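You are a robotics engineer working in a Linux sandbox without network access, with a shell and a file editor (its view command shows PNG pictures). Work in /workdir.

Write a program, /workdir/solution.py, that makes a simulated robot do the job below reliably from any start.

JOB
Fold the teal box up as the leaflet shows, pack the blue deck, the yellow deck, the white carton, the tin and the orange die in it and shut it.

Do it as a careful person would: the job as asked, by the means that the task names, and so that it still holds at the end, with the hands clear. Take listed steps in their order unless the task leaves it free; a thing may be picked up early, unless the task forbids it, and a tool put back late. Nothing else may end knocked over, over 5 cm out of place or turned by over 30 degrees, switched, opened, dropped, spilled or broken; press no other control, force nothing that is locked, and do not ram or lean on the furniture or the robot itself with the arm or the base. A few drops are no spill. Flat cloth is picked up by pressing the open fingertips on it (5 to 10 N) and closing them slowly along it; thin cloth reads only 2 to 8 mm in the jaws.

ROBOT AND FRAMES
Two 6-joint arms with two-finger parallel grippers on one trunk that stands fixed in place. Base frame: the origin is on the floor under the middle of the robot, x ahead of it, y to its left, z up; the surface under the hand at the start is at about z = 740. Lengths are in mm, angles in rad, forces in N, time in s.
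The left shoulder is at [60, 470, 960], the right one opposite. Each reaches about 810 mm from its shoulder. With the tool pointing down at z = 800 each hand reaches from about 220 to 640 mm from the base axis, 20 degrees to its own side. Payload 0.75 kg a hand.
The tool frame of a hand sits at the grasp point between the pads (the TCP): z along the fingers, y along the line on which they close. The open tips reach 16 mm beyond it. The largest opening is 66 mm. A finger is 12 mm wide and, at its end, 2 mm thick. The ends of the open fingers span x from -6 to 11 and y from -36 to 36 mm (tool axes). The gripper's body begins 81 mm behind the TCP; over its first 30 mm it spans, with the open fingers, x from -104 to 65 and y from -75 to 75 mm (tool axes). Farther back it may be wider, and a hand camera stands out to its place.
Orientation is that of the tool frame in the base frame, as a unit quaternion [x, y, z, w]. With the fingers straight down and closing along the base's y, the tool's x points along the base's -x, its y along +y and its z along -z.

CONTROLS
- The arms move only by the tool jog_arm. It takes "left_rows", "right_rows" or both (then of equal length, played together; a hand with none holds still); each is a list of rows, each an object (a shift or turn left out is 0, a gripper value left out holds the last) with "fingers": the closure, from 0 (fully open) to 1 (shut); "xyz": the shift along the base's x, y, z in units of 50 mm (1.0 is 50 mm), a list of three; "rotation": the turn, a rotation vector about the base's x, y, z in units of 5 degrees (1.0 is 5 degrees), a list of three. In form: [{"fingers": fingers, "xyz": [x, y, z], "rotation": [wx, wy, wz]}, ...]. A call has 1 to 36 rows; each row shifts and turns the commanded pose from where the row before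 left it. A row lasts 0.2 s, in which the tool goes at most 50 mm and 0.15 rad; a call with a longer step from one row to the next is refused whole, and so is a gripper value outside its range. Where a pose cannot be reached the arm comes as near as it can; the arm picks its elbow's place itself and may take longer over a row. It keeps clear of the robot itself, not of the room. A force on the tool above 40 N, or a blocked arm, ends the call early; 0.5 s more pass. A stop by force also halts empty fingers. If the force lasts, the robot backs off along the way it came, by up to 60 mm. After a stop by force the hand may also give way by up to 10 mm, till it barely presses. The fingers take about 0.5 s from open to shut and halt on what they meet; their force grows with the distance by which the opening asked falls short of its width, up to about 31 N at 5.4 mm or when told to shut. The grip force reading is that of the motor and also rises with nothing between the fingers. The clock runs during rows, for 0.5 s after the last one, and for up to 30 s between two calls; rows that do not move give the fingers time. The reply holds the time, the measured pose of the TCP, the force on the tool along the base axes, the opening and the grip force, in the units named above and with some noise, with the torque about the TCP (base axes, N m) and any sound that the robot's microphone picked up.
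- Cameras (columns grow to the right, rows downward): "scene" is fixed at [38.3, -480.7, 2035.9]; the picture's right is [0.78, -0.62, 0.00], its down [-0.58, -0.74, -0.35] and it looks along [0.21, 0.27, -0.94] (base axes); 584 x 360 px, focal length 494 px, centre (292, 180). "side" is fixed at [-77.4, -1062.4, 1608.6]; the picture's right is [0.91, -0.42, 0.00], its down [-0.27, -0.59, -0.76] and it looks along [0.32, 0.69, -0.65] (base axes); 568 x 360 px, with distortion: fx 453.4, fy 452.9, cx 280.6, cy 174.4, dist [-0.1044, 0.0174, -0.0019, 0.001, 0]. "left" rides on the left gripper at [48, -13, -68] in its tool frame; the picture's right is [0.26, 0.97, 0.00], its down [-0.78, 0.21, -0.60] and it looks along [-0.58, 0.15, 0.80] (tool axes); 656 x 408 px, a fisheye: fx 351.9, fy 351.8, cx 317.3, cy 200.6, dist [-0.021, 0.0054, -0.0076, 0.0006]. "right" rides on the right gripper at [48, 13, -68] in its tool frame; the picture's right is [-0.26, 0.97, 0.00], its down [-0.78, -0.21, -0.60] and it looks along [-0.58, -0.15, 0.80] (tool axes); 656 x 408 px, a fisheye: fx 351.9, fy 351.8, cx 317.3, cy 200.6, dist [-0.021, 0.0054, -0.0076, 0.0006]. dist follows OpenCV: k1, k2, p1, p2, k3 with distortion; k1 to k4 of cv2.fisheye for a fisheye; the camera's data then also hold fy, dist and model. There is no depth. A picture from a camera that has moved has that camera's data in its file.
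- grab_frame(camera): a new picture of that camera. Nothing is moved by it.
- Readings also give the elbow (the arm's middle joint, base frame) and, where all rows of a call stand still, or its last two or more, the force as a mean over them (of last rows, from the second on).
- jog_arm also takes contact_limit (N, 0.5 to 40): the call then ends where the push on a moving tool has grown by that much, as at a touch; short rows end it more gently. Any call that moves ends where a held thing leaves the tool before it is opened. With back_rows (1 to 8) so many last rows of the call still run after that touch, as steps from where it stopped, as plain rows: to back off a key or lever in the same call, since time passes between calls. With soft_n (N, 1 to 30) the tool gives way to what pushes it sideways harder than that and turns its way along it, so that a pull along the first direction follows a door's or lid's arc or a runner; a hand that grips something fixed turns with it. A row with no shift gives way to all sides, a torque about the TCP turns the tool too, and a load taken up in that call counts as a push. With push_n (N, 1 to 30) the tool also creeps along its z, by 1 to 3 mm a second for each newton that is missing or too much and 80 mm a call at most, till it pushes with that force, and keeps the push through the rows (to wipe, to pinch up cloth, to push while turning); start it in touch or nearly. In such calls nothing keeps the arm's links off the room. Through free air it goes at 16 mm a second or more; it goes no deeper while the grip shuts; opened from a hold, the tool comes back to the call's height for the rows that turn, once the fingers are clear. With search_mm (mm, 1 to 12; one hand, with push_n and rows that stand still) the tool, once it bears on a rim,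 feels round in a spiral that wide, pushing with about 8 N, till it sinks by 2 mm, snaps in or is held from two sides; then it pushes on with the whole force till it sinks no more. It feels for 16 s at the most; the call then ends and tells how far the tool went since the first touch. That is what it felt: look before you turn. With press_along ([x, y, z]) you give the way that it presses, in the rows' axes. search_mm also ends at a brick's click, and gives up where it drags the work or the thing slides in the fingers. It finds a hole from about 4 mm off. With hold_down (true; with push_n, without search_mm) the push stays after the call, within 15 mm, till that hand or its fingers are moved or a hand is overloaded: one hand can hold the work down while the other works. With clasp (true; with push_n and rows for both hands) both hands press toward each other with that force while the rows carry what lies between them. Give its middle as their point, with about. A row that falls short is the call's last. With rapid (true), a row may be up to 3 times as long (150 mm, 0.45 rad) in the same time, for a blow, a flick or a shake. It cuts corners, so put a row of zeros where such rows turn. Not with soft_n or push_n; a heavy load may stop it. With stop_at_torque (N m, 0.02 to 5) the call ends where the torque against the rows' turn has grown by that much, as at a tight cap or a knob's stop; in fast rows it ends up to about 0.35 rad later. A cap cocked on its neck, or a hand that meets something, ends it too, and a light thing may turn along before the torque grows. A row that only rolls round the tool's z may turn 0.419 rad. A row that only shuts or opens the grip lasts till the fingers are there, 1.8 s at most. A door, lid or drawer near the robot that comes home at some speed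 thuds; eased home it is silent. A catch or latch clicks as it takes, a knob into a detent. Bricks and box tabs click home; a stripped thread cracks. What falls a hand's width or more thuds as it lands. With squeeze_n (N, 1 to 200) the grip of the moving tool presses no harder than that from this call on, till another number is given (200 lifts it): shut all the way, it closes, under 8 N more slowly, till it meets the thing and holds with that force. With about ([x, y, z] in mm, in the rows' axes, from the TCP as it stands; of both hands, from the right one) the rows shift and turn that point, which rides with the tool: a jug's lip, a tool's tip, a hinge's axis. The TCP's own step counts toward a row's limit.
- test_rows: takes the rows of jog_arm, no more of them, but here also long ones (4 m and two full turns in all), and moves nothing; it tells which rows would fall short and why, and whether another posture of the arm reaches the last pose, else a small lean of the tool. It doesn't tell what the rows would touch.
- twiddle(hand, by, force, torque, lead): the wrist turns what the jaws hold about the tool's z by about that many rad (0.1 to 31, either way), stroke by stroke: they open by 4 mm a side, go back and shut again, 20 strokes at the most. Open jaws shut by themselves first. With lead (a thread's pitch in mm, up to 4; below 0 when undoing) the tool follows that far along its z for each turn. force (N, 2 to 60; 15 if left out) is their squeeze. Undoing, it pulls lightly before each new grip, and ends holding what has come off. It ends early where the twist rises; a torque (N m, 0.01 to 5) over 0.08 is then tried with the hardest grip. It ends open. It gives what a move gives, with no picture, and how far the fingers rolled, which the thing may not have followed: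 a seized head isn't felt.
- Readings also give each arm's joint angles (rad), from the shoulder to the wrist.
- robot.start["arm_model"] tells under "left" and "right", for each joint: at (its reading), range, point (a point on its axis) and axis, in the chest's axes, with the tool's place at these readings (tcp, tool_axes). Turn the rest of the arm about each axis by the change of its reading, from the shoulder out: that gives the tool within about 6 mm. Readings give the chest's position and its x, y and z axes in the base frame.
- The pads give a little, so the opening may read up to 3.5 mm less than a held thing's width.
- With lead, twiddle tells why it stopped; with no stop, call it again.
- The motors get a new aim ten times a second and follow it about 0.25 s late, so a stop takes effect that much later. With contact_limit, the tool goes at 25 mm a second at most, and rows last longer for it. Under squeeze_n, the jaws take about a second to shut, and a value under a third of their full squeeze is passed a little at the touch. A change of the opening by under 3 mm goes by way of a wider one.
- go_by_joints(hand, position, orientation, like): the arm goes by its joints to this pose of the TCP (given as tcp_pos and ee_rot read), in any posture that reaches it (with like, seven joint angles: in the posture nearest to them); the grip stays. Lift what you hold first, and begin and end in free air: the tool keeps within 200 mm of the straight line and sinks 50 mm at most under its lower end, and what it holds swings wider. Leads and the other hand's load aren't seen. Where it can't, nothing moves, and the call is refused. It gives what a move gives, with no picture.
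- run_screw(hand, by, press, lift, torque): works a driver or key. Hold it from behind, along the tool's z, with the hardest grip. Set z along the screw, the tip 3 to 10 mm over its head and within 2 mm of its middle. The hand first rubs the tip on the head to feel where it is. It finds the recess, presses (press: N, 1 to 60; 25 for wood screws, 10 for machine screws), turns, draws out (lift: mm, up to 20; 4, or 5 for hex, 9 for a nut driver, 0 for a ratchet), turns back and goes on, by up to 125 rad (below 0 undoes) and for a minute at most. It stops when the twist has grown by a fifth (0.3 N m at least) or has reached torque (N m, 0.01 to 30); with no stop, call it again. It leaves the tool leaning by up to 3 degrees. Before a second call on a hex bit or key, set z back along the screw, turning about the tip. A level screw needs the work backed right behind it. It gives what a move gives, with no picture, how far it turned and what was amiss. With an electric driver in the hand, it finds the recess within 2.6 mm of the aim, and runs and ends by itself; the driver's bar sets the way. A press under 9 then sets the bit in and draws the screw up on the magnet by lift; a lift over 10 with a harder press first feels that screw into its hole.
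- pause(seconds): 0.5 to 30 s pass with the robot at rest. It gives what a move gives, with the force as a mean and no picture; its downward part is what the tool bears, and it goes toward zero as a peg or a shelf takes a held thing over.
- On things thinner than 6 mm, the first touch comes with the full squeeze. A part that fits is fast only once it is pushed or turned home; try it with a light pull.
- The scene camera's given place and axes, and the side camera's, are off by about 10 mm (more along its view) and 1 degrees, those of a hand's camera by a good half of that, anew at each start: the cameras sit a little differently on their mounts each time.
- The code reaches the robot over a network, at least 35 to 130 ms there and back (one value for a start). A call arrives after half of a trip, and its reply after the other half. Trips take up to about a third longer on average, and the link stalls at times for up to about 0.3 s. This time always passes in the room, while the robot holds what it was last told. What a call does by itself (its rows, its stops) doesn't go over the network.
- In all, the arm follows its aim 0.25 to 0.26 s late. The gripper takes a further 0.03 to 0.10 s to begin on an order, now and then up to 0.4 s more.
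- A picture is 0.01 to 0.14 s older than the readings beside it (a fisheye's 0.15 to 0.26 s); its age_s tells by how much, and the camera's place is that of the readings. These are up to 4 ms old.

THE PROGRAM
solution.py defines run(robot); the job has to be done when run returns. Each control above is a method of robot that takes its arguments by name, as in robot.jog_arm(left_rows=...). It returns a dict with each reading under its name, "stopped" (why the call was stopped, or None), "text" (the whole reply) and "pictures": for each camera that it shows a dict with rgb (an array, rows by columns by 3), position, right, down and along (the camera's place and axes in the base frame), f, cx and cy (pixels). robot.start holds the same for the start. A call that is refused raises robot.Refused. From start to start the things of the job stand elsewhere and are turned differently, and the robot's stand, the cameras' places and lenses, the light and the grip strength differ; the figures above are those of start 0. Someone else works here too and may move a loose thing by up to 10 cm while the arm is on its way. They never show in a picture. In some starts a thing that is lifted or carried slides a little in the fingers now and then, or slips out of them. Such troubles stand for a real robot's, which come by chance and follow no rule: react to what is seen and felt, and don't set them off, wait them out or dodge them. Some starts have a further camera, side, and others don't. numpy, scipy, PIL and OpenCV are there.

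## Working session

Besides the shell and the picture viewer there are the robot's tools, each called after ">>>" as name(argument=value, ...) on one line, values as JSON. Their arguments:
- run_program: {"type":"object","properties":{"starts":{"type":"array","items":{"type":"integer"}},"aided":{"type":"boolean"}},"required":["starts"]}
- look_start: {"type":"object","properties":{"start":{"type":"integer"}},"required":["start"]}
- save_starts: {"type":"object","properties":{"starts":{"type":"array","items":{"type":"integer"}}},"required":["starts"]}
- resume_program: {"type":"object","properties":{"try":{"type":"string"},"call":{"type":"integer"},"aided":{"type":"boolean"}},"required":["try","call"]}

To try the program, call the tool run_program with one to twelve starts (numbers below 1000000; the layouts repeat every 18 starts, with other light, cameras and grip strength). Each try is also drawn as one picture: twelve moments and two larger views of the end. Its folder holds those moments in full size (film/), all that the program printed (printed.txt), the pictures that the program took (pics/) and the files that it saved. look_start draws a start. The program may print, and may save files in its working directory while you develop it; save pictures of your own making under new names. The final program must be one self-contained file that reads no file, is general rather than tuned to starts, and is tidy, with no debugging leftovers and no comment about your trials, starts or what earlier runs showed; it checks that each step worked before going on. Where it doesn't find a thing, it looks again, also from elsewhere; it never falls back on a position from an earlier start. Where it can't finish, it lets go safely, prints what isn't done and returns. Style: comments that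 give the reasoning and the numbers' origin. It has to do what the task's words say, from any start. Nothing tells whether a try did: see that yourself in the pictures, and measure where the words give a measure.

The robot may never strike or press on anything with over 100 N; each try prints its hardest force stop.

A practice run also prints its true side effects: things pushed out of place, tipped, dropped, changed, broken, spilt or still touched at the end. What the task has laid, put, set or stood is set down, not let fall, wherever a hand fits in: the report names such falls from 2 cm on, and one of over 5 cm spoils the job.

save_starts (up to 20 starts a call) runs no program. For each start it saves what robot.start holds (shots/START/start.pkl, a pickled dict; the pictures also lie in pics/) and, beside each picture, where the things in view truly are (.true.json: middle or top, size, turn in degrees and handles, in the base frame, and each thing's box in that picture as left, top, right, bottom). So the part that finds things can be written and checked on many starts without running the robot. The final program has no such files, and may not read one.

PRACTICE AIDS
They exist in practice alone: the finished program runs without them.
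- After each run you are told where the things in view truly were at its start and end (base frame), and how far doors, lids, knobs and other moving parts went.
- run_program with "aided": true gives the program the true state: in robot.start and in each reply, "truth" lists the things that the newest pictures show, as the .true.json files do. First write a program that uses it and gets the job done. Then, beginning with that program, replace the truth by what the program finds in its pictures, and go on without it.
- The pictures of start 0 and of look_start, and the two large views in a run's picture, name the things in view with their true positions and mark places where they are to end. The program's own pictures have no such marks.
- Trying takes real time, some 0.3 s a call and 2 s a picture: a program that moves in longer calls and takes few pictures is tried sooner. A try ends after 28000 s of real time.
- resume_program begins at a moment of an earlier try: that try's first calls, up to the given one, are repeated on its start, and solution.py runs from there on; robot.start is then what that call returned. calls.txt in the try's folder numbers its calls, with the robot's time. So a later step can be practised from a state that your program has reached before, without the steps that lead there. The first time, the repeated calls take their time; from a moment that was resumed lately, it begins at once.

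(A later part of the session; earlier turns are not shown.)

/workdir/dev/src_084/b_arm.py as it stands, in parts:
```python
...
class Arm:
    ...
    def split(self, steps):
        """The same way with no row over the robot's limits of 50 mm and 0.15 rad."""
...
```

>>> run_program(starts=[7003,7023,7044,7064,7086,7107,7120,7144,7150,7178,7187,7200])

```text
start 7003: the program ran to its end; ended at 1485 s after 483 calls; force stops 2, the hardest at 40 N; side effects: none; picture: runs/084_start7003/film.png
truly, at the start (base frame, mm): teal box middle [392.0, -216.0, 741.0], turned 156.0 degrees; blue deck middle [422.0, 70.0, 758.0], turned -176.0 degrees; teal box inside top [391.0, -218.0, 743.0], turned 156.0 degrees; yellow deck middle [326.0, 68.0, 758.0], turned 177.0 degrees; white carton middle [324.0, 168.0, 762.0], turned -174.0 degrees; tin middle [420.0, 170.0, 761.0], turned -179.0 degrees; orange die middle [370.0, 259.0, 761.0], turned -165.0 degrees; red parts board middle [372.0, 164.0, 744.0], turned -179.0 degrees; teal box right front ear middle [327.0, -72.0, 741.0], turned to -0.0 degrees (shut 90.0, open 0.0); teal box right side middle [284.0, -168.0, 741.0], turned to 0.0 degrees (shut 90.0, open 0.0); teal box front wall middle [434.0, -122.0, 741.0], turned to -0.0 degrees (shut 90.0, open 0.0); teal box wall top middle [444.0, -100.0, 741.0], turned to -0.0 degrees (shut 90.0, open 0.0); teal box inner wall middle [454.0, -77.0, 741.0], turned to 0.0 degrees (shut 90.0, open 0.0); teal box right back ear middle [242.0, -262.0, 741.0], turned to 0.0 degrees (shut 90.0, open 0.0); teal box back wall middle [349.0, -311.0, 741.0], turned to -0.0 degrees (shut 90.0, open 0.0); teal box left front ear middle [542.0, -169.0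, 741.0], turned to -0.0 degrees (shut 90.0, open 0.0)
truly, at the end (base frame, mm): teal box middle [362.0, -92.0, 741.0], turned -179.0 degrees; blue deck middle [399.0, -127.0, 752.0], turned -179.0 degrees; teal box inside top [362.0, -94.0, 743.0], turned -179.0 degrees; yellow deck middle [325.0, -131.0, 752.0], turned -179.0 degrees; white carton middle [414.0, -60.0, 756.0], turned 178.0 degrees; tin middle [314.0, -66.0, 755.0], turned 152.0 degrees; orange die middle [365.0, -67.0, 755.0], turned -178.0 degrees
truly, parts that move: teal box right front ear turns from 90 (shut) to 0 (open) degrees: -0 at the start, -8.1 to 138.9 on the way, 89.5 at the end; teal box right side turns from 90 (shut) to 0 (open) degrees: 0 at the start, 0 to 140 on the way, 89.3 at the end; teal box front wall turns from 90 (shut) to 0 (open) degrees: -0 at the start, -0 to 91.5 on the way, 89.4 at the end; teal box wall top turns from 90 (shut) to 0 (open) degrees: -0 at the start, -0.1 to 96.5 on the way, 79.7 at the end; teal box inner wall turns from 90 (shut) to 0 (open) degrees: 0 at the start, 0 to 110.2 on the way, 99.2 at the end; teal box right back ear turns from 90 (shut) to 0 (open) degrees: 0 at the start, -8.4 to 156 on the way, 89.3 at the end; teal box back wall turns from 90 (shut) to 0 (open) degrees: -0 at the start, -0.8 to 90.8 on the way, 87.1 at the end; teal box left front ear turns from 90 (shut) to 0 (open) degrees: -0 at the start, -9.3 to 131.6 on the way, 90.8 at the end
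The box is folded, packed and shut.

start 7023: the program ran to its end; ended at 1199 s after 382 calls; force stops 1, the hardest at 40 N; side effects: none; picture: runs/084_start7023/film.png
truly, at the start (base frame, mm): teal box middle [432.0, -218.0, 741.0], turned 163.0 degrees; blue deck middle [347.0, 252.0, 758.0], turned 4.0 degrees; teal box inside top [431.0, -219.0, 743.0], turned 163.0 degrees; yellow deck middle [443.0, 254.0, 758.0], turned -3.0 degrees; white carton middle [444.0, 154.0, 762.0], turned 6.0 degrees; tin middle [348.0, 152.0, 761.0], turned 1.0 degrees; orange die middle [397.0, 63.0, 761.0], turned 15.0 degrees; teal box right side middle [319.0, -183.0, 741.0], turned to 0.0 degrees (shut 90.0, open 0.0); teal box right front ear middle [350.0, -82.0, 741.0], turned to -0.0 degrees (shut 90.0, open 0.0); teal box front wall middle [462.0, -119.0, 741.0], turned to -0.0 degrees (shut 90.0, open 0.0); teal box wall top middle [470.0, -95.0, 741.0], turned to -0.0 degrees (shut 90.0, open 0.0); teal box right back ear middle [289.0, -281.0, 741.0], turned to 0.0 degrees (shut 90.0, open 0.0); teal box inner wall middle [477.0, -72.0, 741.0], turned to 0.0 degrees (shut 90.0, open 0.0); red parts board middle [396.0, 158.0, 744.0], turned 1.0 degrees; teal box back wall middle [401.0, -316.0, 741.0], turned to -0.0 degrees (shut 90.0, open 0.0); teal box left side middle [545.0, -253.0, 741.0], turned to 0.0 degrees (shut 90.0, open 0.0)
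truly, at the end (base frame, mm): teal box middle [358.0, -92.0, 741.0], turned -179.0 degrees; blue deck middle [397.0, -132.0, 752.0], turned 1.0 degrees; teal box inside top [359.0, -94.0, 743.0], turned -179.0 degrees; yellow deck middle [329.0, -133.0, 752.0], turned 0.0 degrees; white carton middle [413.0, -66.0, 756.0], turned -1.0 degrees; tin middle [314.0, -66.0, 755.0], turned -29.0 degrees; orange die middle [364.0, -68.0, 755.0], turned 1.0 degrees
truly, parts that move: teal box right side turns from 90 (shut) to 0 (open) degrees: 0 at the start, 0 to 140 on the way, 89.1 at the end; teal box right front ear turns from 90 (shut) to 0 (open) degrees: -0 at the start, -11.2 to 137.7 on the way, 89.5 at the end; teal box front wall turns from 90 (shut) to 0 (open) degrees: -0 at the start, -0 to 91.4 on the way, 89.4 at the end; teal box wall top turns from 90 (shut) to 0 (open) degrees: -0 at the start, -0 to 97.3 on the way, 81.7 at the end; teal box right back ear turns from 90 (shut) to 0 (open) degrees: 0 at the start, -11.2 to 153 on the way, 89.7 at the end; teal box inner wall turns from 90 (shut) to 0 (open) degrees: 0 at the start, 0 to 109.4 on the way, 97.2 at the end; teal box back wall turns from 90 (shut) to 0 (open) degrees: -0 at the start, -1.2 to 90.6 on the way, 90.2 at the end; teal box left side turns from 90 (shut) to 0 (open) degrees: 0 at the start, 0 to 140.6 on the way, 89.1 at the end
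The box is folded, packed and shut.

start 7044: the program ran to its end; ended at 1194 s after 395 calls; force stops 0; side effects: none; picture: runs/084_start7044/film.png
truly, at the start (base frame, mm): teal box middle [324.0, -101.0, 741.0], turned -179.0 degrees; blue deck middle [464.0, 252.0, 758.0], turned -83.0 degrees; teal box inside top [324.0, -103.0, 743.0], turned -179.0 degrees; yellow deck middle [470.0, 157.0, 758.0], turned -90.0 degrees; white carton middle [370.0, 150.0, 762.0], turned -81.0 degrees; tin middle [364.0, 246.0, 761.0], turned -86.0 degrees; orange die middle [277.0, 192.0, 761.0], turned -72.0 degrees; teal box front wall middle [322.0, 2.0, 741.0], turned to -0.0 degrees (shut 90.0, open 0.0); teal box left side middle [442.0, -99.0, 741.0], turned to 0.0 degrees (shut 90.0, open 0.0); teal box wall top middle [322.0, 27.0, 741.0], turned to -0.0 degrees (shut 90.0, open 0.0); teal box back wall middle [325.0, -204.0, 741.0], turned to -0.0 degrees (shut 90.0, open 0.0); red parts board middle [372.0, 198.0, 744.0], turned -86.0 degrees; teal box left front ear middle [440.0, 6.0, 741.0], turned to -0.0 degrees (shut 90.0, open 0.0); teal box inner wall middle [322.0, 51.0, 741.0], turned to 0.0 degrees (shut 90.0, open 0.0); teal box right side middle [206.0, -103.0, 741.0], turned to 0.0 degrees (shut 90.0, open 0.0); teal box left back ear middle [443.0, -202.0, 741.0], turned to 0.0 degrees (shut 90.0, open 0.0)
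truly, at the end (base frame, mm): teal box middle [353.0, -55.0, 741.0], turned -180.0 degrees; blue deck middle [390.0, -92.0, 752.0], turned -180.0 degrees; teal box inside top [353.0, -57.0, 743.0], turned -180.0 degrees; yellow deck middle [321.0, -90.0, 752.0], turned -179.0 degrees; white carton middle [404.0, -25.0, 756.0], turned -179.0 degrees; tin middle [306.0, -28.0, 755.0], turned -115.0 degrees; orange die middle [355.0, -28.0, 755.0], turned -88.0 degrees; yellow t-shirt middle [616.0, -589.0, 776.0]; red t-shirt middle [590.0, 424.0, 776.0]; blue wash tub middle [613.0, -594.0, 762.0], turned 88.0 degrees; white wash tub middle [598.0, 428.0, 762.0], turned 90.0 degrees
truly, parts that move: teal box front wall turns from 90 (shut) to 0 (open) degrees: -0 at the start, -0 to 91.6 on the way, 89.4 at the end; teal box left side turns from 90 (shut) to 0 (open) degrees: 0 at the start, 0 to 139.9 on the way, 88.9 at the end; teal box wall top turns from 90 (shut) to 0 (open) degrees: -0 at the start, -0.1 to 97.5 on the way, 81.3 at the end; teal box back wall turns from 90 (shut) to 0 (open) degrees: -0 at the start, -1.4 to 90.8 on the way, 90.4 at the end; teal box left front ear turns from 90 (shut) to 0 (open) degrees: -0 at the start, -9.8 to 134.6 on the way, 90.8 at the end; teal box inner wall turns from 90 (shut) to 0 (open) degrees: 0 at the start, 0 to 109.8 on the way, 97.7 at the end; teal box right side turns from 90 (shut) to 0 (open) degrees: 0 at the start, 0 to 138.2 on the way, 89.3 at the end; teal box left back ear turns from 90 (shut) to 0 (open) degrees: 0 at the start, -9.8 to 149.3 on the way, 89.8 at the end
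The box is folded, packed and shut.

start 7064: the program ran to its end; ended at 1250 s after 418 calls; force stops 2, the hardest at 41 N; side effects: none; picture: runs/084_start7064/film.png
truly, at the start (base frame, mm): teal box middle [404.0, -155.0, 741.0], turned -165.0 degrees; blue deck middle [535.0, 201.0, 758.0], turned -88.0 degrees; teal box inside top [404.0, -157.0, 743.0], turned -165.0 degrees; yellow deck middle [534.0, 105.0, 758.0], turned -95.0 degrees; white carton middle [434.0, 106.0, 762.0], turned -86.0 degrees; tin middle [435.0, 202.0, 761.0], turned -91.0 degrees; orange die middle [344.0, 155.0, 761.0], turned -77.0 degrees; teal box front wall middle [377.0, -55.0, 741.0], turned to -0.0 degrees (shut 90.0, open 0.0); teal box right front ear middle [263.0, -84.0, 741.0], turned to -0.0 degrees (shut 90.0, open 0.0); red parts board middle [439.0, 154.0, 744.0], turned -91.0 degrees; teal box right side middle [290.0, -186.0, 741.0], turned to 0.0 degrees (shut 90.0, open 0.0); teal box wall top middle [371.0, -31.0, 741.0], turned to -0.0 degrees (shut 90.0, open 0.0); teal box inner wall middle [364.0, -8.0, 741.0], turned to 0.0 degrees (shut 90.0, open 0.0); teal box back wall middle [431.0, -255.0, 741.0], turned to -0.0 degrees (shut 90.0, open 0.0); teal box right back ear middle [317.0, -285.0, 741.0], turned to 0.0 degrees (shut 90.0, open 0.0); teal box left front ear middle [491.0, -23.0, 741.0], turned to -0.0 degrees (shut 90.0, open 0.0)
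truly, at the end (base frame, mm): teal box middle [353.0, -60.0, 741.0], turned 179.0 degrees; blue deck middle [389.0, -101.0, 752.0], turned -180.0 degrees; teal box inside top [353.0, -62.0, 743.0], turned 179.0 degrees; yellow deck middle [321.0, -96.0, 752.0], turned 179.0 degrees; white carton middle [405.0, -31.0, 756.0], turned 178.0 degrees; tin middle [309.0, -30.0, 755.0], turned -121.0 degrees; orange die middle [357.0, -36.0, 755.0], turned -91.0 degrees
truly, parts that move: teal box front wall turns from 90 (shut) to 0 (open) degrees: -0 at the start, -0.1 to 91.6 on the way, 89.4 at the end; teal box right front ear turns from 90 (shut) to 0 (open) degrees: -0 at the start, -6.7 to 138.4 on the way, 89.5 at the end; teal box right side turns from 90 (shut) to 0 (open) degrees: 0 at the start, 0 to 139.2 on the way, 89.3 at the end; teal box wall top turns from 90 (shut) to 0 (open) degrees: -0 at the start, -0.1 to 96.7 on the way, 80.4 at the end; teal box inner wall turns from 90 (shut) to 0 (open) degrees: 0 at the start, 0 to 110 on the way, 98.5 at the end; teal box back wall turns from 90 (shut) to 0 (open) degrees: -0 at the start, -1.5 to 90.7 on the way, 90.4 at the end; teal box right back ear turns from 90 (shut) to 0 (open) degrees: 0 at the start, -6.9 to 155.4 on the way, 89.9 at the end; teal box left front ear turns from 90 (shut) to 0 (open) degrees: -0 at the start, -9.7 to 133.8 on the way, 90.9 at the end
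The box is folded, packed and shut.

start 7086: the program ran to its end; ended at 1274 s after 428 calls; force stops 0; side effects: none; picture: runs/084_start7086/film.png
truly, at the start (base frame, mm): teal box middle [396.0, -99.0, 741.0], turned 172.0 degrees; blue deck middle [479.0, 253.0, 758.0], turned -84.0 degrees; teal box inside top [396.0, -100.0, 743.0], turned 172.0 degrees; yellow deck middle [485.0, 157.0, 758.0], turned -91.0 degrees; white carton middle [385.0, 151.0, 762.0], turned -82.0 degrees; tin middle [379.0, 247.0, 761.0], turned -87.0 degrees; orange die middle [292.0, 194.0, 761.0], turned -73.0 degrees; teal box right side middle [279.0, -81.0, 741.0], turned to 0.0 degrees (shut 90.0, open 0.0); teal box front wall middle [411.0, 3.0, 741.0], turned to -0.0 degrees (shut 90.0, open 0.0); teal box back wall middle [381.0, -201.0, 741.0], turned to -0.0 degrees (shut 90.0, open 0.0); teal box right front ear middle [295.0, 23.0, 741.0], turned to -0.0 degrees (shut 90.0, open 0.0); teal box right back ear middle [264.0, -183.0, 741.0], turned to 0.0 degrees (shut 90.0, open 0.0); teal box wall top middle [415.0, 28.0, 741.0], turned to -0.0 degrees (shut 90.0, open 0.0); teal box inner wall middle [419.0, 52.0, 741.0], turned to 0.0 degrees (shut 90.0, open 0.0); teal box left side middle [513.0, -116.0, 741.0], turned to 0.0 degrees (shut 90.0, open 0.0); red parts board middle [387.0, 199.0, 744.0], turned -87.0 degrees
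truly, at the end (base frame, mm): teal box middle [358.0, -53.0, 741.0], turned -178.0 degrees; blue deck middle [399.0, -92.0, 752.0], turned -177.0 degrees; teal box inside top [358.0, -54.0, 743.0], turned -178.0 degrees; yellow deck middle [328.0, -93.0, 752.0], turned -178.0 degrees; white carton middle [407.0, -21.0, 756.0], turned -179.0 degrees; tin middle [314.0, -27.0, 755.0], turned -116.0 degrees; orange die middle [360.0, -27.0, 755.0], turned -91.0 degrees; yellow t-shirt middle [667.0, -589.0, 776.0]; blue wash tub middle [662.0, -593.0, 762.0], turned 88.0 degrees; red t-shirt middle [640.0, 424.0, 776.0]
truly, parts that move: teal box right side turns from 90 (shut) to 0 (open) degrees: 0 at the start, 0 to 139.7 on the way, 89.3 at the end; teal box front wall turns from 90 (shut) to 0 (open) degrees: -0 at the start, -0 to 91.5 on the way, 89.4 at the end; teal box back wall turns from 90 (shut) to 0 (open) degrees: -0 at the start, -1.3 to 90.7 on the way, 90.4 at the end; teal box right front ear turns from 90 (shut) to 0 (open) degrees: -0 at the start, -8.5 to 138.9 on the way, 89.5 at the end; teal box right back ear turns from 90 (shut) to 0 (open) degrees: 0 at the start, -8.4 to 154.8 on the way, 90 at the end; teal box wall top turns from 90 (shut) to 0 (open) degrees: -0 at the start, -0.1 to 97.1 on the way, 79.4 at the end; teal box inner wall turns from 90 (shut) to 0 (open) degrees: 0 at the start, 0 to 109.5 on the way, 99.5 at the end; teal box left side turns from 90 (shut) to 0 (open) degrees: 0 at the start, 0 to 140.3 on the way, 89 at the end
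The box is folded, packed and shut.

start 7107: the program ran to its end; ended at 2644 s after 782 calls; force stops 1, the hardest at 40 N; side effects: none; picture: runs/084_start7107/film.png
truly, at the start (base frame, mm): teal box middle [356.0, -189.0, 741.0], turned 145.0 degrees; blue deck middle [301.0, 286.0, 758.0], turned 4.0 degrees; teal box inside top [355.0, -190.0, 743.0], turned 145.0 degrees; yellow deck middle [397.0, 288.0, 758.0], turned -3.0 degrees; white carton middle [399.0, 188.0, 762.0], turned 6.0 degrees; tin middle [303.0, 186.0, 761.0], turned 1.0 degrees; orange die middle [353.0, 97.0, 761.0], turned 15.0 degrees; teal box right side middle [259.0, -122.0, 741.0], turned to 0.0 degrees (shut 90.0, open 0.0); teal box right front ear middle [319.0, -35.0, 741.0], turned to 0.0 degrees (shut 90.0, open 0.0); teal box front wall middle [415.0, -104.0, 741.0], turned to -0.0 degrees (shut 90.0, open 0.0); red parts board middle [351.0, 192.0, 744.0], turned 1.0 degrees; teal box wall top middle [429.0, -83.0, 741.0], turned to -0.0 degrees (shut 90.0, open 0.0); teal box inner wall middle [443.0, -63.0, 741.0], turned to 0.0 degrees (shut 90.0, open 0.0); teal box right back ear middle [201.0, -206.0, 741.0], turned to 0.0 degrees (shut 90.0, open 0.0); teal box back wall middle [298.0, -274.0, 741.0], turned to -0.0 degrees (shut 90.0, open 0.0); teal box left side middle [454.0, -256.0, 741.0], turned to 0.0 degrees (shut 90.0, open 0.0)
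truly, at the end (base frame, mm): teal box middle [502.0, -161.0, 742.0], turned -178.0 degrees; blue deck middle [300.0, 298.0, 758.0], turned 4.0 degrees; teal box inside top [502.0, -163.0, 743.0], turned -178.0 degrees; yellow deck middle [396.0, 299.0, 758.0], turned -3.0 degrees; white carton middle [397.0, 199.0, 762.0], turned 5.0 degrees; tin middle [302.0, 197.0, 761.0], turned 1.0 degrees; orange die middle [350.0, 109.0, 761.0], turned 15.0 degrees; teal box right lid wing middle [399.0, -368.0, 742.0], turned to 0.7 degrees (shut 90.0, open 0.0); teal box lid flap middle [510.0, -456.0, 741.0], turned to 0.0 degrees (shut 90.0, open 0.0); teal box lid middle [508.0, -362.0, 741.0], turned to 0.0 degrees (shut 90.0, open 0.0); teal box right back ear middle [391.0, -267.0, 754.0], turned to 0.4 degrees (shut 90.0, open 0.0); yellow t-shirt middle [656.0, -634.0, 776.0]; blue wash tub middle [648.0, -638.0, 762.0], turned 90.0 degrees
truly, parts that move: teal box right side turns from 90 (shut) to 0 (open) degrees: 0 at the start, 0 to 70 on the way, 34.7 at the end; teal box right front ear turns from 90 (shut) to 0 (open) degrees: 0 at the start, 0 to 1.3 on the way, 0.5 at the end; teal box front wall turns from 90 (shut) to 0 (open) degrees: -0 at the start, -0 to 1.1 on the way, 0.4 at the end; teal box wall top turns from 90 (shut) to 0 (open) degrees: -0 at the start, -0.1 to 0.4 on the way, 0.1 at the end; teal box inner wall turns from 90 (shut) to 0 (open) degrees: 0 at the start, 0 to 0.3 on the way, 0 at the end; teal box right back ear turns from 90 (shut) to 0 (open) degrees: 0 at the start, 0 to 1.3 on the way, 0.4 at the end; teal box back wall turns from 90 (shut) to 0 (open) degrees: -0 at the start, -1.2 to 0.2 on the way, -0 at the end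; teal box left side turns from 90 (shut) to 0 (open) degrees: 0 at the start, 0 to 140.7 on the way, 82.1 at the end
Stopped, as a side wall would not stay up. Not done: fold the side walls up; fold the ears in; roll the front wall over; set the back ears square; raise the back wall and the lid; fold the lid's wings; fold the tuck flap; set the box beside the board; pack the things; shut the lid; leave the board in its place and the hands clear.

start 7120: the program ran to its end; ended at 1746 s after 549 calls; force stops 0; side effects: none; picture: runs/084_start7120/film.png
truly, at the start (base frame, mm): teal box middle [450.0, -134.0, 741.0], turned -172.0 degrees; blue deck middle [593.0, 206.0, 758.0], turned -87.0 degrees; teal box inside top [451.0, -136.0, 743.0], turned -172.0 degrees; yellow deck middle [593.0, 110.0, 758.0], turned -94.0 degrees; white carton middle [493.0, 110.0, 762.0], turned -85.0 degrees; tin middle [493.0, 206.0, 761.0], turned -90.0 degrees; orange die middle [403.0, 158.0, 761.0], turned -76.0 degrees; red parts board middle [498.0, 158.0, 744.0], turned -90.0 degrees; teal box right front ear middle [318.0, -47.0, 741.0], turned to -0.0 degrees (shut 90.0, open 0.0); teal box right side middle [333.0, -152.0, 741.0], turned to 0.0 degrees (shut 90.0, open 0.0); teal box front wall middle [435.0, -32.0, 741.0], turned to -0.0 degrees (shut 90.0, open 0.0); teal box wall top middle [432.0, -8.0, 741.0], turned to -0.0 degrees (shut 90.0, open 0.0); teal box inner wall middle [428.0, 17.0, 741.0], turned to 0.0 degrees (shut 90.0, open 0.0); teal box right back ear middle [348.0, -253.0, 741.0], turned to 0.0 degrees (shut 90.0, open 0.0); teal box back wall middle [465.0, -237.0, 741.0], turned to -0.0 degrees (shut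 90.0, open 0.0); teal box left front ear middle [552.0, -13.0, 741.0], turned to -0.0 degrees (shut 90.0, open 0.0)
truly, at the end (base frame, mm): teal box middle [382.0, -108.0, 742.0], turned 179.0 degrees; blue deck middle [593.0, 206.0, 758.0], turned -87.0 degrees; teal box inside top [382.0, -109.0, 743.0], turned 179.0 degrees; yellow deck middle [593.0, 110.0, 758.0], turned -94.0 degrees; white carton middle [493.0, 110.0, 762.0], turned -85.0 degrees; tin middle [493.0, 206.0, 761.0], turned -90.0 degrees; orange die middle [403.0, 158.0, 761.0], turned -76.0 degrees; teal box lid flap middle [377.0, -402.0, 741.0], turned to 0.0 degrees (shut 90.0, open 0.0); teal box right lid wing middle [270.0, -310.0, 742.0], turned to 0.1 degrees (shut 90.0, open 0.0); teal box lid middle [379.0, -309.0, 741.0], turned to 0.0 degrees (shut 90.0, open 0.0); teal box left lid wing middle [487.0, -314.0, 742.0], turned to 0.1 degrees (shut 90.0, open 0.0)
truly, parts that move: teal box right front ear turns from 90 (shut) to 0 (open) degrees: -0 at the start, -9.8 to 137.3 on the way, 80 at the end; teal box right side turns from 90 (shut) to 0 (open) degrees: 0 at the start, 0 to 139.3 on the way, 80.9 at the end; teal box front wall turns from 90 (shut) to 0 (open) degrees: -0 at the start, -0 to 91.4 on the way, 51.2 at the end; teal box wall top turns from 90 (shut) to 0 (open) degrees: -0 at the start, -0 to 97.5 on the way, 22 at the end; teal box inner wall turns from 90 (shut) to 0 (open) degrees: 0 at the start, 0 to 119.3 on the way, 70.4 at the end; teal box right back ear turns from 90 (shut) to 0 (open) degrees: 0 at the start, -9.8 to 121.1 on the way, 55.8 at the end; teal box back wall turns from 90 (shut) to 0 (open) degrees: -0 at the start, -1.4 to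 0.7 on the way, -0 at the end; teal box left front ear turns from 90 (shut) to 0 (open) degrees: -0 at the start, -7.6 to 133 on the way, 79.7 at the end
Stopped, as the front wall would not roll over. Not done: roll the front wall over; set the back ears square; raise the back wall and the lid; fold the lid's wings; fold the tuck flap; set the box beside the board; pack the things; shut the lid; leave the board in its place and the hands clear.

start 7144: the program ran to its end; ended at 1215 s after 402 calls; force stops 2, the hardest at 40 N; side effects: none; picture: runs/084_start7144/film.png
truly, at the start (base frame, mm): teal box middle [492.0, -249.0, 741.0], turned -160.0 degrees; blue deck middle [593.0, 156.0, 758.0], turned -87.0 degrees; teal box inside top [493.0, -251.0, 743.0], turned -160.0 degrees; yellow deck middle [593.0, 60.0, 758.0], turned -94.0 degrees; white carton middle [493.0, 60.0, 762.0], turned -85.0 degrees; tin middle [493.0, 156.0, 761.0], turned -90.0 degrees; orange die middle [403.0, 108.0, 761.0], turned -76.0 degrees; teal box right front ear middle [345.0, -191.0, 741.0], turned to -0.0 degrees (shut 90.0, open 0.0); red parts board middle [498.0, 108.0, 744.0], turned -90.0 degrees; teal box front wall middle [457.0, -152.0, 741.0], turned to -0.0 degrees (shut 90.0, open 0.0); teal box wall top middle [449.0, -129.0, 741.0], turned to -0.0 degrees (shut 90.0, open 0.0); teal box inner wall middle [440.0, -106.0, 741.0], turned to 0.0 degrees (shut 90.0, open 0.0); teal box right side middle [381.0, -290.0, 741.0], turned to 0.0 degrees (shut 90.0, open 0.0); teal box left front ear middle [567.0, -110.0, 741.0], turned to -0.0 degrees (shut 90.0, open 0.0); teal box right back ear middle [416.0, -386.0, 741.0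], turned to 0.0 degrees (shut 90.0, open 0.0); teal box back wall middle [527.0, -346.0, 741.0], turned to -0.0 degrees (shut 90.0, open 0.0)
truly, at the end (base frame, mm): teal box middle [347.0, -84.0, 741.0], turned 179.0 degrees; blue deck middle [384.0, -125.0, 752.0], turned 179.0 degrees; teal box inside top [347.0, -86.0, 743.0], turned 179.0 degrees; yellow deck middle [312.0, -122.0, 752.0], turned 178.0 degrees; white carton middle [398.0, -60.0, 756.0], turned 178.0 degrees; tin middle [302.0, -54.0, 755.0], turned -119.0 degrees; orange die middle [352.0, -59.0, 755.0], turned -92.0 degrees
truly, parts that move: teal box right front ear turns from 90 (shut) to 0 (open) degrees: -0 at the start, -9.1 to 136.2 on the way, 89.5 at the end; teal box front wall turns from 90 (shut) to 0 (open) degrees: -0 at the start, -0 to 91.4 on the way, 89.4 at the end; teal box wall top turns from 90 (shut) to 0 (open) degrees: -0 at the start, -0 to 97.2 on the way, 81.4 at the end; teal box inner wall turns from 90 (shut) to 0 (open) degrees: 0 at the start, 0 to 108.6 on the way, 97.5 at the end; teal box right side turns from 90 (shut) to 0 (open) degrees: 0 at the start, 0 to 139.1 on the way, 89.1 at the end; teal box left front ear turns from 90 (shut) to 0 (open) degrees: -0 at the start, -8.9 to 128 on the way, 90.8 at the end; teal box right back ear turns from 90 (shut) to 0 (open) degrees: 0 at the start, -9.1 to 154.6 on the way, 90 at the end; teal box back wall turns from 90 (shut) to 0 (open) degrees: -0 at the start, -1.3 to 90.7 on the way, 90 at the end
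The box is folded, packed and shut.

start 7150: the program ran to its end; ended at 1320 s after 458 calls; force stops 0; side effects: none; picture: runs/084_start7150/film.png
truly, at the start (base frame, mm): teal box middle [440.0, -49.0, 741.0], turned -162.0 degrees; blue deck middle [593.0, 306.0, 758.0], turned -87.0 degrees; teal box inside top [441.0, -50.0, 743.0], turned -162.0 degrees; yellow deck middle [593.0, 210.0, 758.0], turned -94.0 degrees; white carton middle [493.0, 210.0, 762.0], turned -85.0 degrees; tin middle [493.0, 306.0, 761.0], turned -90.0 degrees; orange die middle [403.0, 258.0, 761.0], turned -76.0 degrees; red parts board middle [498.0, 258.0, 744.0], turned -90.0 degrees; teal box right front ear middle [296.0, 16.0, 741.0], turned to -0.0 degrees (shut 90.0, open 0.0); teal box right side middle [328.0, -84.0, 741.0], turned to 0.0 degrees (shut 90.0, open 0.0); teal box front wall middle [409.0, 50.0, 741.0], turned to -0.0 degrees (shut 90.0, open 0.0); teal box wall top middle [402.0, 74.0, 741.0], turned to -0.0 degrees (shut 90.0, open 0.0); teal box inner wall middle [394.0, 97.0, 741.0], turned to 0.0 degrees (shut 90.0, open 0.0); teal box right back ear middle [359.0, -182.0, 741.0], turned to 0.0 degrees (shut 90.0, open 0.0); teal box left front ear middle [521.0, 88.0, 741.0], turned to -0.0 degrees (shut 90.0, open 0.0); teal box back wall middle [472.0, -147.0, 741.0], turned to -0.0 degrees (shut 90.0, open 0.0)
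truly, at the end (base frame, mm): teal box middle [352.0, -59.0, 741.0], turned -179.0 degrees; blue deck middle [392.0, -98.0, 752.0], turned -179.0 degrees; teal box inside top [352.0, -60.0, 743.0], turned -179.0 degrees; yellow deck middle [319.0, -99.0, 752.0], turned -179.0 degrees; white carton middle [402.0, -29.0, 756.0], turned 180.0 degrees; tin middle [305.0, -33.0, 755.0], turned -118.0 degrees; orange die middle [356.0, -31.0, 755.0], turned -90.0 degrees
truly, parts that move: teal box right front ear turns from 90 (shut) to 0 (open) degrees: -0 at the start, -10 to 136.7 on the way, 89.5 at the end; teal box right side turns from 90 (shut) to 0 (open) degrees: 0 at the start, 0 to 139.6 on the way, 89.5 at the end; teal box front wall turns from 90 (shut) to 0 (open) degrees: -0 at the start, -0 to 91.5 on the way, 89.4 at the end; teal box wall top turns from 90 (shut) to 0 (open) degrees: -0 at the start, -0 to 96.3 on the way, 80.3 at the end; teal box inner wall turns from 90 (shut) to 0 (open) degrees: 0 at the start, 0 to 108.9 on the way, 98.6 at the end; teal box right back ear turns from 90 (shut) to 0 (open) degrees: 0 at the start, -9.9 to 157 on the way, 89.7 at the end; teal box left front ear turns from 90 (shut) to 0 (open) degrees: -0 at the start, -9.2 to 134 on the way, 90.8 at the end; teal box back wall turns from 90 (shut) to 0 (open) degrees: -0 at the start, -1.2 to 90.7 on the way, 90.2 at the end
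The box is folded, packed and shut.

start 7178: the program ran to its end; ended at 1366 s after 441 calls; force stops 1, the hardest at 40 N; side effects: none; picture: runs/084_start7178/film.png
truly, at the start (base frame, mm): teal box middle [361.0, -93.0, 741.0], turned 158.0 degrees; blue deck middle [501.0, 298.0, 758.0], turned -88.0 degrees; teal box inside top [360.0, -94.0, 743.0], turned 158.0 degrees; yellow deck middle [498.0, 202.0, 758.0], turned -95.0 degrees; white carton middle [398.0, 204.0, 762.0], turned -86.0 degrees; tin middle [401.0, 300.0, 761.0], turned -91.0 degrees; orange die middle [310.0, 255.0, 761.0], turned -77.0 degrees; red parts board middle [404.0, 252.0, 744.0], turned -91.0 degrees; teal box right side middle [251.0, -49.0, 741.0], turned to 0.0 degrees (shut 90.0, open 0.0); teal box right front ear middle [291.0, 49.0, 741.0], turned to -0.0 degrees (shut 90.0, open 0.0); teal box front wall middle [399.0, 3.0, 741.0], turned to -0.0 degrees (shut 90.0, open 0.0); teal box wall top middle [409.0, 26.0, 741.0], turned to -0.0 degrees (shut 90.0, open 0.0); teal box right back ear middle [213.0, -144.0, 741.0], turned to 0.0 degrees (shut 90.0, open 0.0); teal box inner wall middle [418.0, 49.0, 741.0], turned to 0.0 degrees (shut 90.0, open 0.0); teal box back wall middle [322.0, -189.0, 741.0], turned to -0.0 degrees (shut 90.0, open 0.0); red t-shirt middle [640.0, 474.0, 776.0]
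truly, at the end (base frame, mm): teal box middle [350.0, -67.0, 741.0], turned 179.0 degrees; blue deck middle [390.0, -108.0, 752.0], turned 179.0 degrees; teal box inside top [350.0, -69.0, 743.0], turned 179.0 degrees; yellow deck middle [319.0, -103.0, 752.0], turned 179.0 degrees; white carton middle [402.0, -34.0, 756.0], turned 179.0 degrees; tin middle [308.0, -39.0, 755.0], turned -121.0 degrees; orange die middle [355.0, -39.0, 755.0], turned -92.0 degrees; red t-shirt middle [640.0, 474.0, 776.0]; red parts board middle [405.0, 252.0, 744.0], turned -91.0 degrees; yellow t-shirt middle [668.0, -547.0, 776.0]; white wash tub middle [648.0, 478.0, 762.0], turned 90.0 degrees; blue wash tub middle [662.0, -552.0, 762.0], turned 93.0 degrees
truly, parts that move: teal box right side turns from 90 (shut) to 0 (open) degrees: 0 at the start, 0 to 138 on the way, 89.5 at the end; teal box right front ear turns from 90 (shut) to 0 (open) degrees: -0 at the start, -5 to 139.5 on the way, 89.5 at the end; teal box front wall turns from 90 (shut) to 0 (open) degrees: -0 at the start, -0 to 91.6 on the way, 89.4 at the end; teal box wall top turns from 90 (shut) to 0 (open) degrees: -0 at the start, -0 to 97.3 on the way, 80.8 at the end; teal box right back ear turns from 90 (shut) to 0 (open) degrees: 0 at the start, -5.2 to 158 on the way, 89.3 at the end; teal box inner wall turns from 90 (shut) to 0 (open) degrees: 0 at the start, 0 to 108.9 on the way, 98.1 at the end; teal box back wall turns from 90 (shut) to 0 (open) degrees: -0 at the start, -1.6 to 90.7 on the way, 87 at the end; teal box lid flap turns from 90 (shut) to 0 (open) degrees: 0 at the start, -12.3 to 109.2 on the way, 86.7 at the end
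The box is folded, packed and shut.

start 7187: the program ran to its end; ended at 1513 s after 517 calls; force stops 3, the hardest at 40 N; side effects: none; picture: runs/084_start7187/film.png
truly, at the start (base frame, mm): teal box middle [368.0, -314.0, 741.0], turned -178.0 degrees; blue deck middle [468.0, -48.0, 758.0], turned -175.0 degrees; teal box inside top [368.0, -316.0, 743.0], turned -178.0 degrees; yellow deck middle [372.0, -52.0, 758.0], turned 178.0 degrees; white carton middle [368.0, 48.0, 762.0], turned -173.0 degrees; tin middle [464.0, 52.0, 761.0], turned -178.0 degrees; orange die middle [412.0, 140.0, 761.0], turned -164.0 degrees; red parts board middle [416.0, 45.0, 744.0], turned -178.0 degrees; teal box left side middle [486.0, -309.0, 741.0], turned to 0.0 degrees (shut 90.0, open 0.0); teal box back wall middle [372.0, -417.0, 741.0], turned to -0.0 degrees (shut 90.0, open 0.0); teal box left back ear middle [490.0, -412.0, 741.0], turned to 0.0 degrees (shut 90.0, open 0.0); teal box inner wall middle [362.0, -162.0, 741.0], turned to 0.0 degrees (shut 90.0, open 0.0); teal box front wall middle [364.0, -211.0, 741.0], turned to -0.0 degrees (shut 90.0, open 0.0); teal box left front ear middle [481.0, -204.0, 741.0], turned to -0.0 degrees (shut 90.0, open 0.0); teal box wall top middle [363.0, -186.0, 741.0], turned to -0.0 degrees (shut 90.0, open 0.0); teal box right side middle [250.0, -319.0, 741.0], turned to 0.0 degrees (shut 90.0, open 0.0)
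truly, at the end (base frame, mm): teal box middle [352.0, -204.0, 741.0], turned -179.0 degrees; blue deck middle [393.0, -244.0, 752.0], turned -178.0 degrees; teal box inside top [352.0, -206.0, 743.0], turned -179.0 degrees; yellow deck middle [319.0, -237.0, 752.0], turned -178.0 degrees; white carton middle [404.0, -174.0, 756.0], turned -180.0 degrees; tin middle [305.0, -172.0, 755.0], turned 149.0 degrees; orange die middle [356.0, -176.0, 755.0], turned -180.0 degrees; teal box back wall middle [353.0, -287.0, 763.0], turned to 87.1 degrees (shut 90.0, open 0.0); teal box right back ear middle [281.0, -283.0, 763.0], turned to 89.3 degrees (shut 90.0, open 0.0); teal box left back ear middle [426.0, -282.0, 763.0], turned to 89.3 degrees (shut 90.0, open 0.0); teal box lid middle [352.0, -211.0, 783.0], turned to 93.7 degrees (shut 90.0, open 0.0); teal box right lid wing middle [260.0, -210.0, 767.0], turned to 88.5 degrees (shut 90.0, open 0.0); teal box right side middle [256.0, -205.0, 763.0], turned to 89.5 degrees (shut 90.0, open 0.0)
truly, parts that move: teal box left side turns from 90 (shut) to 0 (open) degrees: 0 at the start, 0 to 141 on the way, 89.2 at the end; teal box back wall turns from 90 (shut) to 0 (open) degrees: -0 at the start, -1 to 90.7 on the way, 87.1 at the end; teal box left back ear turns from 90 (shut) to 0 (open) degrees: 0 at the start, -10.5 to 147.6 on the way, 89.3 at the end; teal box inner wall turns from 90 (shut) to 0 (open) degrees: 0 at the start, -0.1 to 109.2 on the way, 97.7 at the end; teal box front wall turns from 90 (shut) to 0 (open) degrees: -0 at the start, -0 to 91.5 on the way, 89.4 at the end; teal box left front ear turns from 90 (shut) to 0 (open) degrees: -0 at the start, -10.2 to 133.5 on the way,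 89.5 at the end; teal box wall top turns from 90 (shut) to 0 (open) degrees: -0 at the start, -0.2 to 95.8 on the way, 81.3 at the end; teal box right side turns from 90 (shut) to 0 (open) degrees: 0 at the start, 0 to 139.6 on the way, 89.5 at the end
The box is folded, packed and shut.

start 7200: the program ran to its end; ended at 1209 s after 398 calls; force stops 1, the hardest at 40 N; side effects: none; picture: runs/084_start7200/film.png
truly, at the start (base frame, mm): teal box middle [360.0, -231.0, 741.0], turned -180.0 degrees; blue deck middle [529.0, 149.0, 758.0], turned -88.0 degrees; teal box inside top [360.0, -233.0, 743.0], turned -180.0 degrees; yellow deck middle [528.0, 53.0, 758.0], turned -95.0 degrees; white carton middle [428.0, 54.0, 762.0], turned -86.0 degrees; tin middle [429.0, 150.0, 761.0], turned -91.0 degrees; orange die middle [338.0, 103.0, 761.0], turned -77.0 degrees; red parts board middle [433.0, 102.0, 744.0], turned -91.0 degrees; teal box inner wall middle [360.0, -79.0, 741.0], turned to 0.0 degrees (shut 90.0, open 0.0); teal box wall top middle [360.0, -103.0, 741.0], turned to -0.0 degrees (shut 90.0, open 0.0); teal box front wall middle [360.0, -128.0, 741.0], turned to -0.0 degrees (shut 90.0, open 0.0); teal box right front ear middle [242.0, -126.0, 741.0], turned to -0.0 degrees (shut 90.0, open 0.0); teal box right side middle [242.0, -232.0, 741.0], turned to 0.0 degrees (shut 90.0, open 0.0); teal box left front ear middle [478.0, -126.0, 741.0], turned to -0.0 degrees (shut 90.0, open 0.0); teal box left side middle [478.0, -231.0, 741.0], turned to 0.0 degrees (shut 90.0, open 0.0); teal box back wall middle [360.0, -335.0, 741.0], turned to -0.0 degrees (shut 90.0, open 0.0)
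truly, at the end (base frame, mm): teal box middle [355.0, -100.0, 741.0], turned -178.0 degrees; blue deck middle [395.0, -137.0, 752.0], turned -178.0 degrees; teal box inside top [355.0, -102.0, 743.0], turned -178.0 degrees; yellow deck middle [323.0, -139.0, 752.0], turned -178.0 degrees; white carton middle [407.0, -71.0, 756.0], turned -180.0 degrees; tin middle [306.0, -69.0, 755.0], turned -119.0 degrees; orange die middle [358.0, -75.0, 755.0], turned -88.0 degrees
truly, parts that move: teal box inner wall turns from 90 (shut) to 0 (open) degrees: 0 at the start, 0 to 108.5 on the way, 97.8 at the end; teal box wall top turns from 90 (shut) to 0 (open) degrees: -0 at the start, -0 to 97.7 on the way, 81.1 at the end; teal box front wall turns from 90 (shut) to 0 (open) degrees: -0 at the start, -0 to 91.4 on the way, 89.4 at the end; teal box right front ear turns from 90 (shut) to 0 (open) degrees: -0 at the start, -7.7 to 138.1 on the way, 89.5 at the end; teal box right side turns from 90 (shut) to 0 (open) degrees: 0 at the start, 0 to 138.5 on the way, 89 at the end; teal box left front ear turns from 90 (shut) to 0 (open) degrees: -0 at the start, -8.8 to 128.2 on the way, 90.9 at the end; teal box left side turns from 90 (shut) to 0 (open) degrees: 0 at the start, 0 to 140.4 on the way, 88.9 at the end; teal box back wall turns from 90 (shut) to 0 (open) degrees: -0 at the start, -1.3 to 90.8 on the way, 90.1 at the end
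The box is folded, packed and shut.
```

```bash
cd /workdir; sed -n '/def raise_front/,/def back_ears/p' src/h_job.py; for r in 7107 7120; do ls runs/084_start$r/pics | grep png | sed 's/.png//; s/_right/r/; s/_left/l/; s/_scene/s/' | sort -n | tr '\n' ' '; echo; done
cat > /tmp/z.py <<'E'
import cv2,numpy as np,glob,os
for r,out,lo,n in ((7107,'a',34,24),(7120,'b',0,24)):
    fs=sorted(glob.glob(f'/workdir/runs/084_start{r}/pics/*.png'),key=lambda f:int(os.path.basename(f).split('_')[0]))
    fs=[f for f in fs if int(os.path.basename(f).split('_')[0])>34]
    if r==7120:
        k=next(i for i,f in enumerate(fs) if 'left' in os.path.basename(f)); fs=fs[k-1:]
    ims=[]
    for f in fs[:n]:
        im=cv2.rotate(cv2.imread(f),cv2.ROTATE_180); im=(255*(im/255.)**0.7).astype(np.uint8); im=cv2.resize(im,(492,306),interpolation=cv2.INTER_AREA)
        ims.append(cv2.putText(im,os.path.basename(f)[:-4],(4,18),0,.7,(0,255,255),2))
    while len(ims)%4: ims.append(ims[0]*0)
    cv2.imwrite(f'/tmp/{out}.png',np.vstack([np.hstack(ims[i:i+4]) for i in range(0,len(ims),4)]))
E
python3 /tmp/z.py
```

```text
    def raise_front(self):
        """The right hand lifts the box, so that a left finger gets under the flat front wall, and
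        then holds it down. The finger sweeps the wall upright and bends its top over the ears."""
        rig, left, end = self.rig, self.left, self.front_place
        grip = self.hold_side((max(395, self.table_edge + 112), min(self.board_edge - 215, -165), 0), end)

        def outer(u, z, tilt=-40, opening=OPEN, step=5, lean=0):
            return self.front_cut(-55, lean).pose(u, z, tilt, opening, 1, step=step)
        # Flat, the wall with its top and the inner wall ends at u = 94.
        self.approach("left", lambda: outer(100, 90, step=30))
        grip.hold(32)
        rig.go("left", [outer(100, 70, step=30), outer(100, 18, step=12)], within=2.5)
        rig.move("left", [outer(88, 8), outer(70, 7)])
        # The side wall leans in meanwhile, so that its ear passes inside the front wall's end.
        grip.wall = 78
        grip.hold(push=15, step=3)
        rig.move("left", [outer(70 * cosd(a), 70 * sind(a)) for a in (10, 25, 40, 55, 70)])
        self.note("left")
        # With the wall up, both hands take the box toward the left arm, which the rest needs.
        grip.hold(push=4)
        self.box = grip.box = self.box.moved(*end)
        rig.play({"left": left.plan([outer(8, 72, opening=40, step=6, lean=10)]),
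                  "right": self.right.plan([grip.pose(push=4, step=6)])})
        grip.wall = 89
        grip.hold(push=20)
        self.expect({"front": (72, 9), "top": (12, 8), "inner": (0, 3), "front ear1": (85, 5), "front ear-1": (88, 5)})
        self.see("left", (6, 2.5))
        # An arc of 30 mm round the wall's top.
        arc = [outer(-3.5 - 30 * sind(a), 47 + 30 * cosd(a), -40 + a / 9, 32, 3, 10) for a in (0, 20, 40, 60, 80, 90)]
        rig.move("left", arc, rest=8)
        self.note("left")
        rig.move("left", [outer(-20, 75, -32, 32, lean=10), outer(35, 105, -30, 20, 15, 10),
                          outer(70, 110, -30, OPEN, 15, 10)])
        self.expect({"front": (51, 20), "top": (34, 12), "inner": (2, 4),
                     "front ear1": (82, 5), "front ear-1": (86, 5)})
        if not self.see("left"):
            self.survey("left")

    def roll_over(self):
        """The left hand's outer finger keeps the front wall upright while its inner one folds the
        inner wall down. The jaws then squeeze the two together, and the tabs are pushed into their slots."""
        rig, cut, clicks = self.rig, self.front_cut(-52, 10), self.rig.clicks

        def inner(u, z, tilt, opening, down=0, inward=0, step=4):
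            return cut.pose(u, z, tilt, opening, -1, push=down, inward=inward, step=step)
        if self.box.angle["inner"] < 30:
            # The shut fingers sweep the wall up again, and open as the inner one passes over its top.
            rig.go("left", [inner(70, 95, -25, 0, step=10), inner(65, 52, -25, 0, step=10)])
            sweep = (50, -25, 0), (62, -30, 0), (75, -38, 28), (90, -44, 56)
            rig.move("left", [inner(73 * cosd(a), 73 * sind(a), tilt, opening) for a, tilt, opening in sweep])
            rig.move("left", [inner(-24, 69, -46, 60, inward=2)])
        else:
            # A wall that has sprung out again is curled already, so the outer finger takes it from below.
            front = self.box.angle["front"]
            rig.go("left", [cut.pose(WALL * cosd(front) + 9, z, -42, 62, 1, step=15)
                            for z in (70, max(14, WALL * sind(front) - 14))])
            rig.move("left", [cut.pose(2 + 25 * cosd(a), 25 * sind(a), -42, 62, 1, inward=2, step=4)
                              for a in (35, 55, 75, 88)])
        rig.move("left", [inner(-35, 55, -42, 56, 5)], squeeze_n=25)
        # As the hand rights itself, the opening keeps the outer fingertip on the wall's face (u = 2.5).
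        fold = (-37, 38, -24, 8), (-32, 25, -10, 7), (-27, 14, -2, 7), (-26, 3, 0, 10)
        rig.move("left", [inner(u, z, tilt, (2.5 - u) / cosd(tilt), down, step=3) for u, z, tilt, down in fold], rest=2)
        for _ in range(3):
            rig.move("left", [inner(-26, 3, 0, 28, 4), inner(-17, 3, 0, 18, 2, step=2), inner(-8, 6, 0, 9, step=1.5),
                              inner(-5, 9, 0, 3, step=1)], rest=3, squeeze_n=200)
            self.note("left")
            # The double wall is 9.5 mm thick. Over 13 mm, the inner wall's edge is caught on the floor.
            if self.left.opening < 13:
                break
            rig.move("left", [inner(-29, 10, 0, 31), inner(-29, 3, 0, 31, 10, step=2)], rest=2)
        # Under a light squeeze the pads slide down the wall and drag its tabs home: one click for each.
        for k, squeeze in enumerate((6, 6, 8, 4.5, 10)):
            if rig.clicks < clicks + 2 and self.left.opening < 13:
                if k:
                    rig.move("left", [inner(-10, 4, 0, 13, step=1), inner(-10, 13, 0, 13, step=2),
                                      inner(-5, 13, 0, 3, step=1)], rest=3, squeeze_n=200)
                # The push ends before the jaws open, or the fingers would shoot down on the table.
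                drag = [inner(-5, 3, 0, 3, 10 + 1.5 * squeeze, step=0.5)] * 6 + [inner(-5, 3, 0, 3, 3)]
                rig.move("left", [inner(-5, 9, 0, 3)] * 3 + drag, squeeze_n=squeeze)
                self.note("left")
        rig.move("left", [cut.pose(-3.5, 6, 0, 30)] * 2, squeeze_n=200)
        self.check_front()

    def check_front(self):
        """Lets go of the front wall and looks whether it stays latched or springs out."""
        cut = self.front_cut(-52, 10)
        self.rig.move("left", [cut.pose(-3.5, 60, -8, 36, step=15), cut.pose(0, 100, -15, OPEN, step=15)])
        self.expect({"front": (89, 8), "top": (83, 8), "inner": (96, 8), "front ear1": (87, 3), "front ear-1": (88, 3),
                     "side1": (89, 3), "side-1": (89, 2)}, {"front": 48, "top": 54, "inner": 60, "side1": 83})
        if not self.see("left"):
            self.survey("left")

    def front_wall(self):
        """Done when the wall has been pressed home, and either both tabs have clicked or it is seen to stay."""
        rig, clicks, pressed = self.rig, self.rig.clicks, False
        for _ in range(8):
            if self.box.angle["front"] < 22:
                self.release()
                self.raise_front()
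            elif not self.grip:
                self.hold_side(self.front_place).hold(push=20)
                self.survey("left", (0, 60, 20), (10, 3))
            elif self.box.angle["front"] < 75:
                self.roll_over()
                pressed = False
            else:
                self.pin()
                if rig.clicks >= clicks + 2 or pressed:
                    self.release()
                    # Latched, these angles are fixed by the blank's own measures.
                    self.expect({"front": (89.5, 0.3), "top": (83, 0.3), "inner": (96, 0.3), "front ear1": (89.5, 0.3),
                                 "front ear-1": (89.5, 0.3), "side1": (90.5, 1), "side-1": (89.5, 1)})
                    # The hand that held the side wall has pushed its back ear some way out again.
                    self.expect({"back ear-1": (65, 15)})
                    return self.survey_ear(-1, -1, (6, 2))
                self.check_front()
                pressed = True
        raise Failed("the front wall would not roll over")

    def back_ears(self):
000_side 000l 000r 000s 004s 007l 010l 012l 015l 019r 022r 024r 027r 030r 032s 033s 035r 050r 064r 079r 081r 089r 092r 103r 116r 127r 141r 156r 169r 171r 177r 179r 188r 197r 199r 207r 209r 218r 220r 228r 230r 239r 248r 251r 265r 280r 295r 304r 319r 334r 350r 363r 377r 389r 402r 416r 430r 439r 444r 446r 452r 454r 463r 465r 477r 490r 500r 512r 526r 539r 555r 566r 579r 592r 605r 618r 630r 646r 651r 654r 660r 662r 670r 672r 685r 701r 713r 729r 741r 754r 767r 782r 795r 807r 817r 825r 834r 843r 844s 846r 
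000_side 000l 000r 000s 004s 006l 009l 011l 014l 018r 021r 023r 026r 029r 031s 032s 035r 043r 045r 059r 084r 096r 107r 109r 125r 135r 145r 155r 164r 174r 183r 190l 201l 204l 219l 233l 248l 262l 276l 296l 310l 318r 319s 321r 322s 324r 325s 327r 328s 330r 337l 351l 370l 388l 407l 425l 443l 462l 470r 471s 473r 474s 476r 477s 479r 480s 482r 489l 502l 516l 535l 549l 563l 580l 595l 
```

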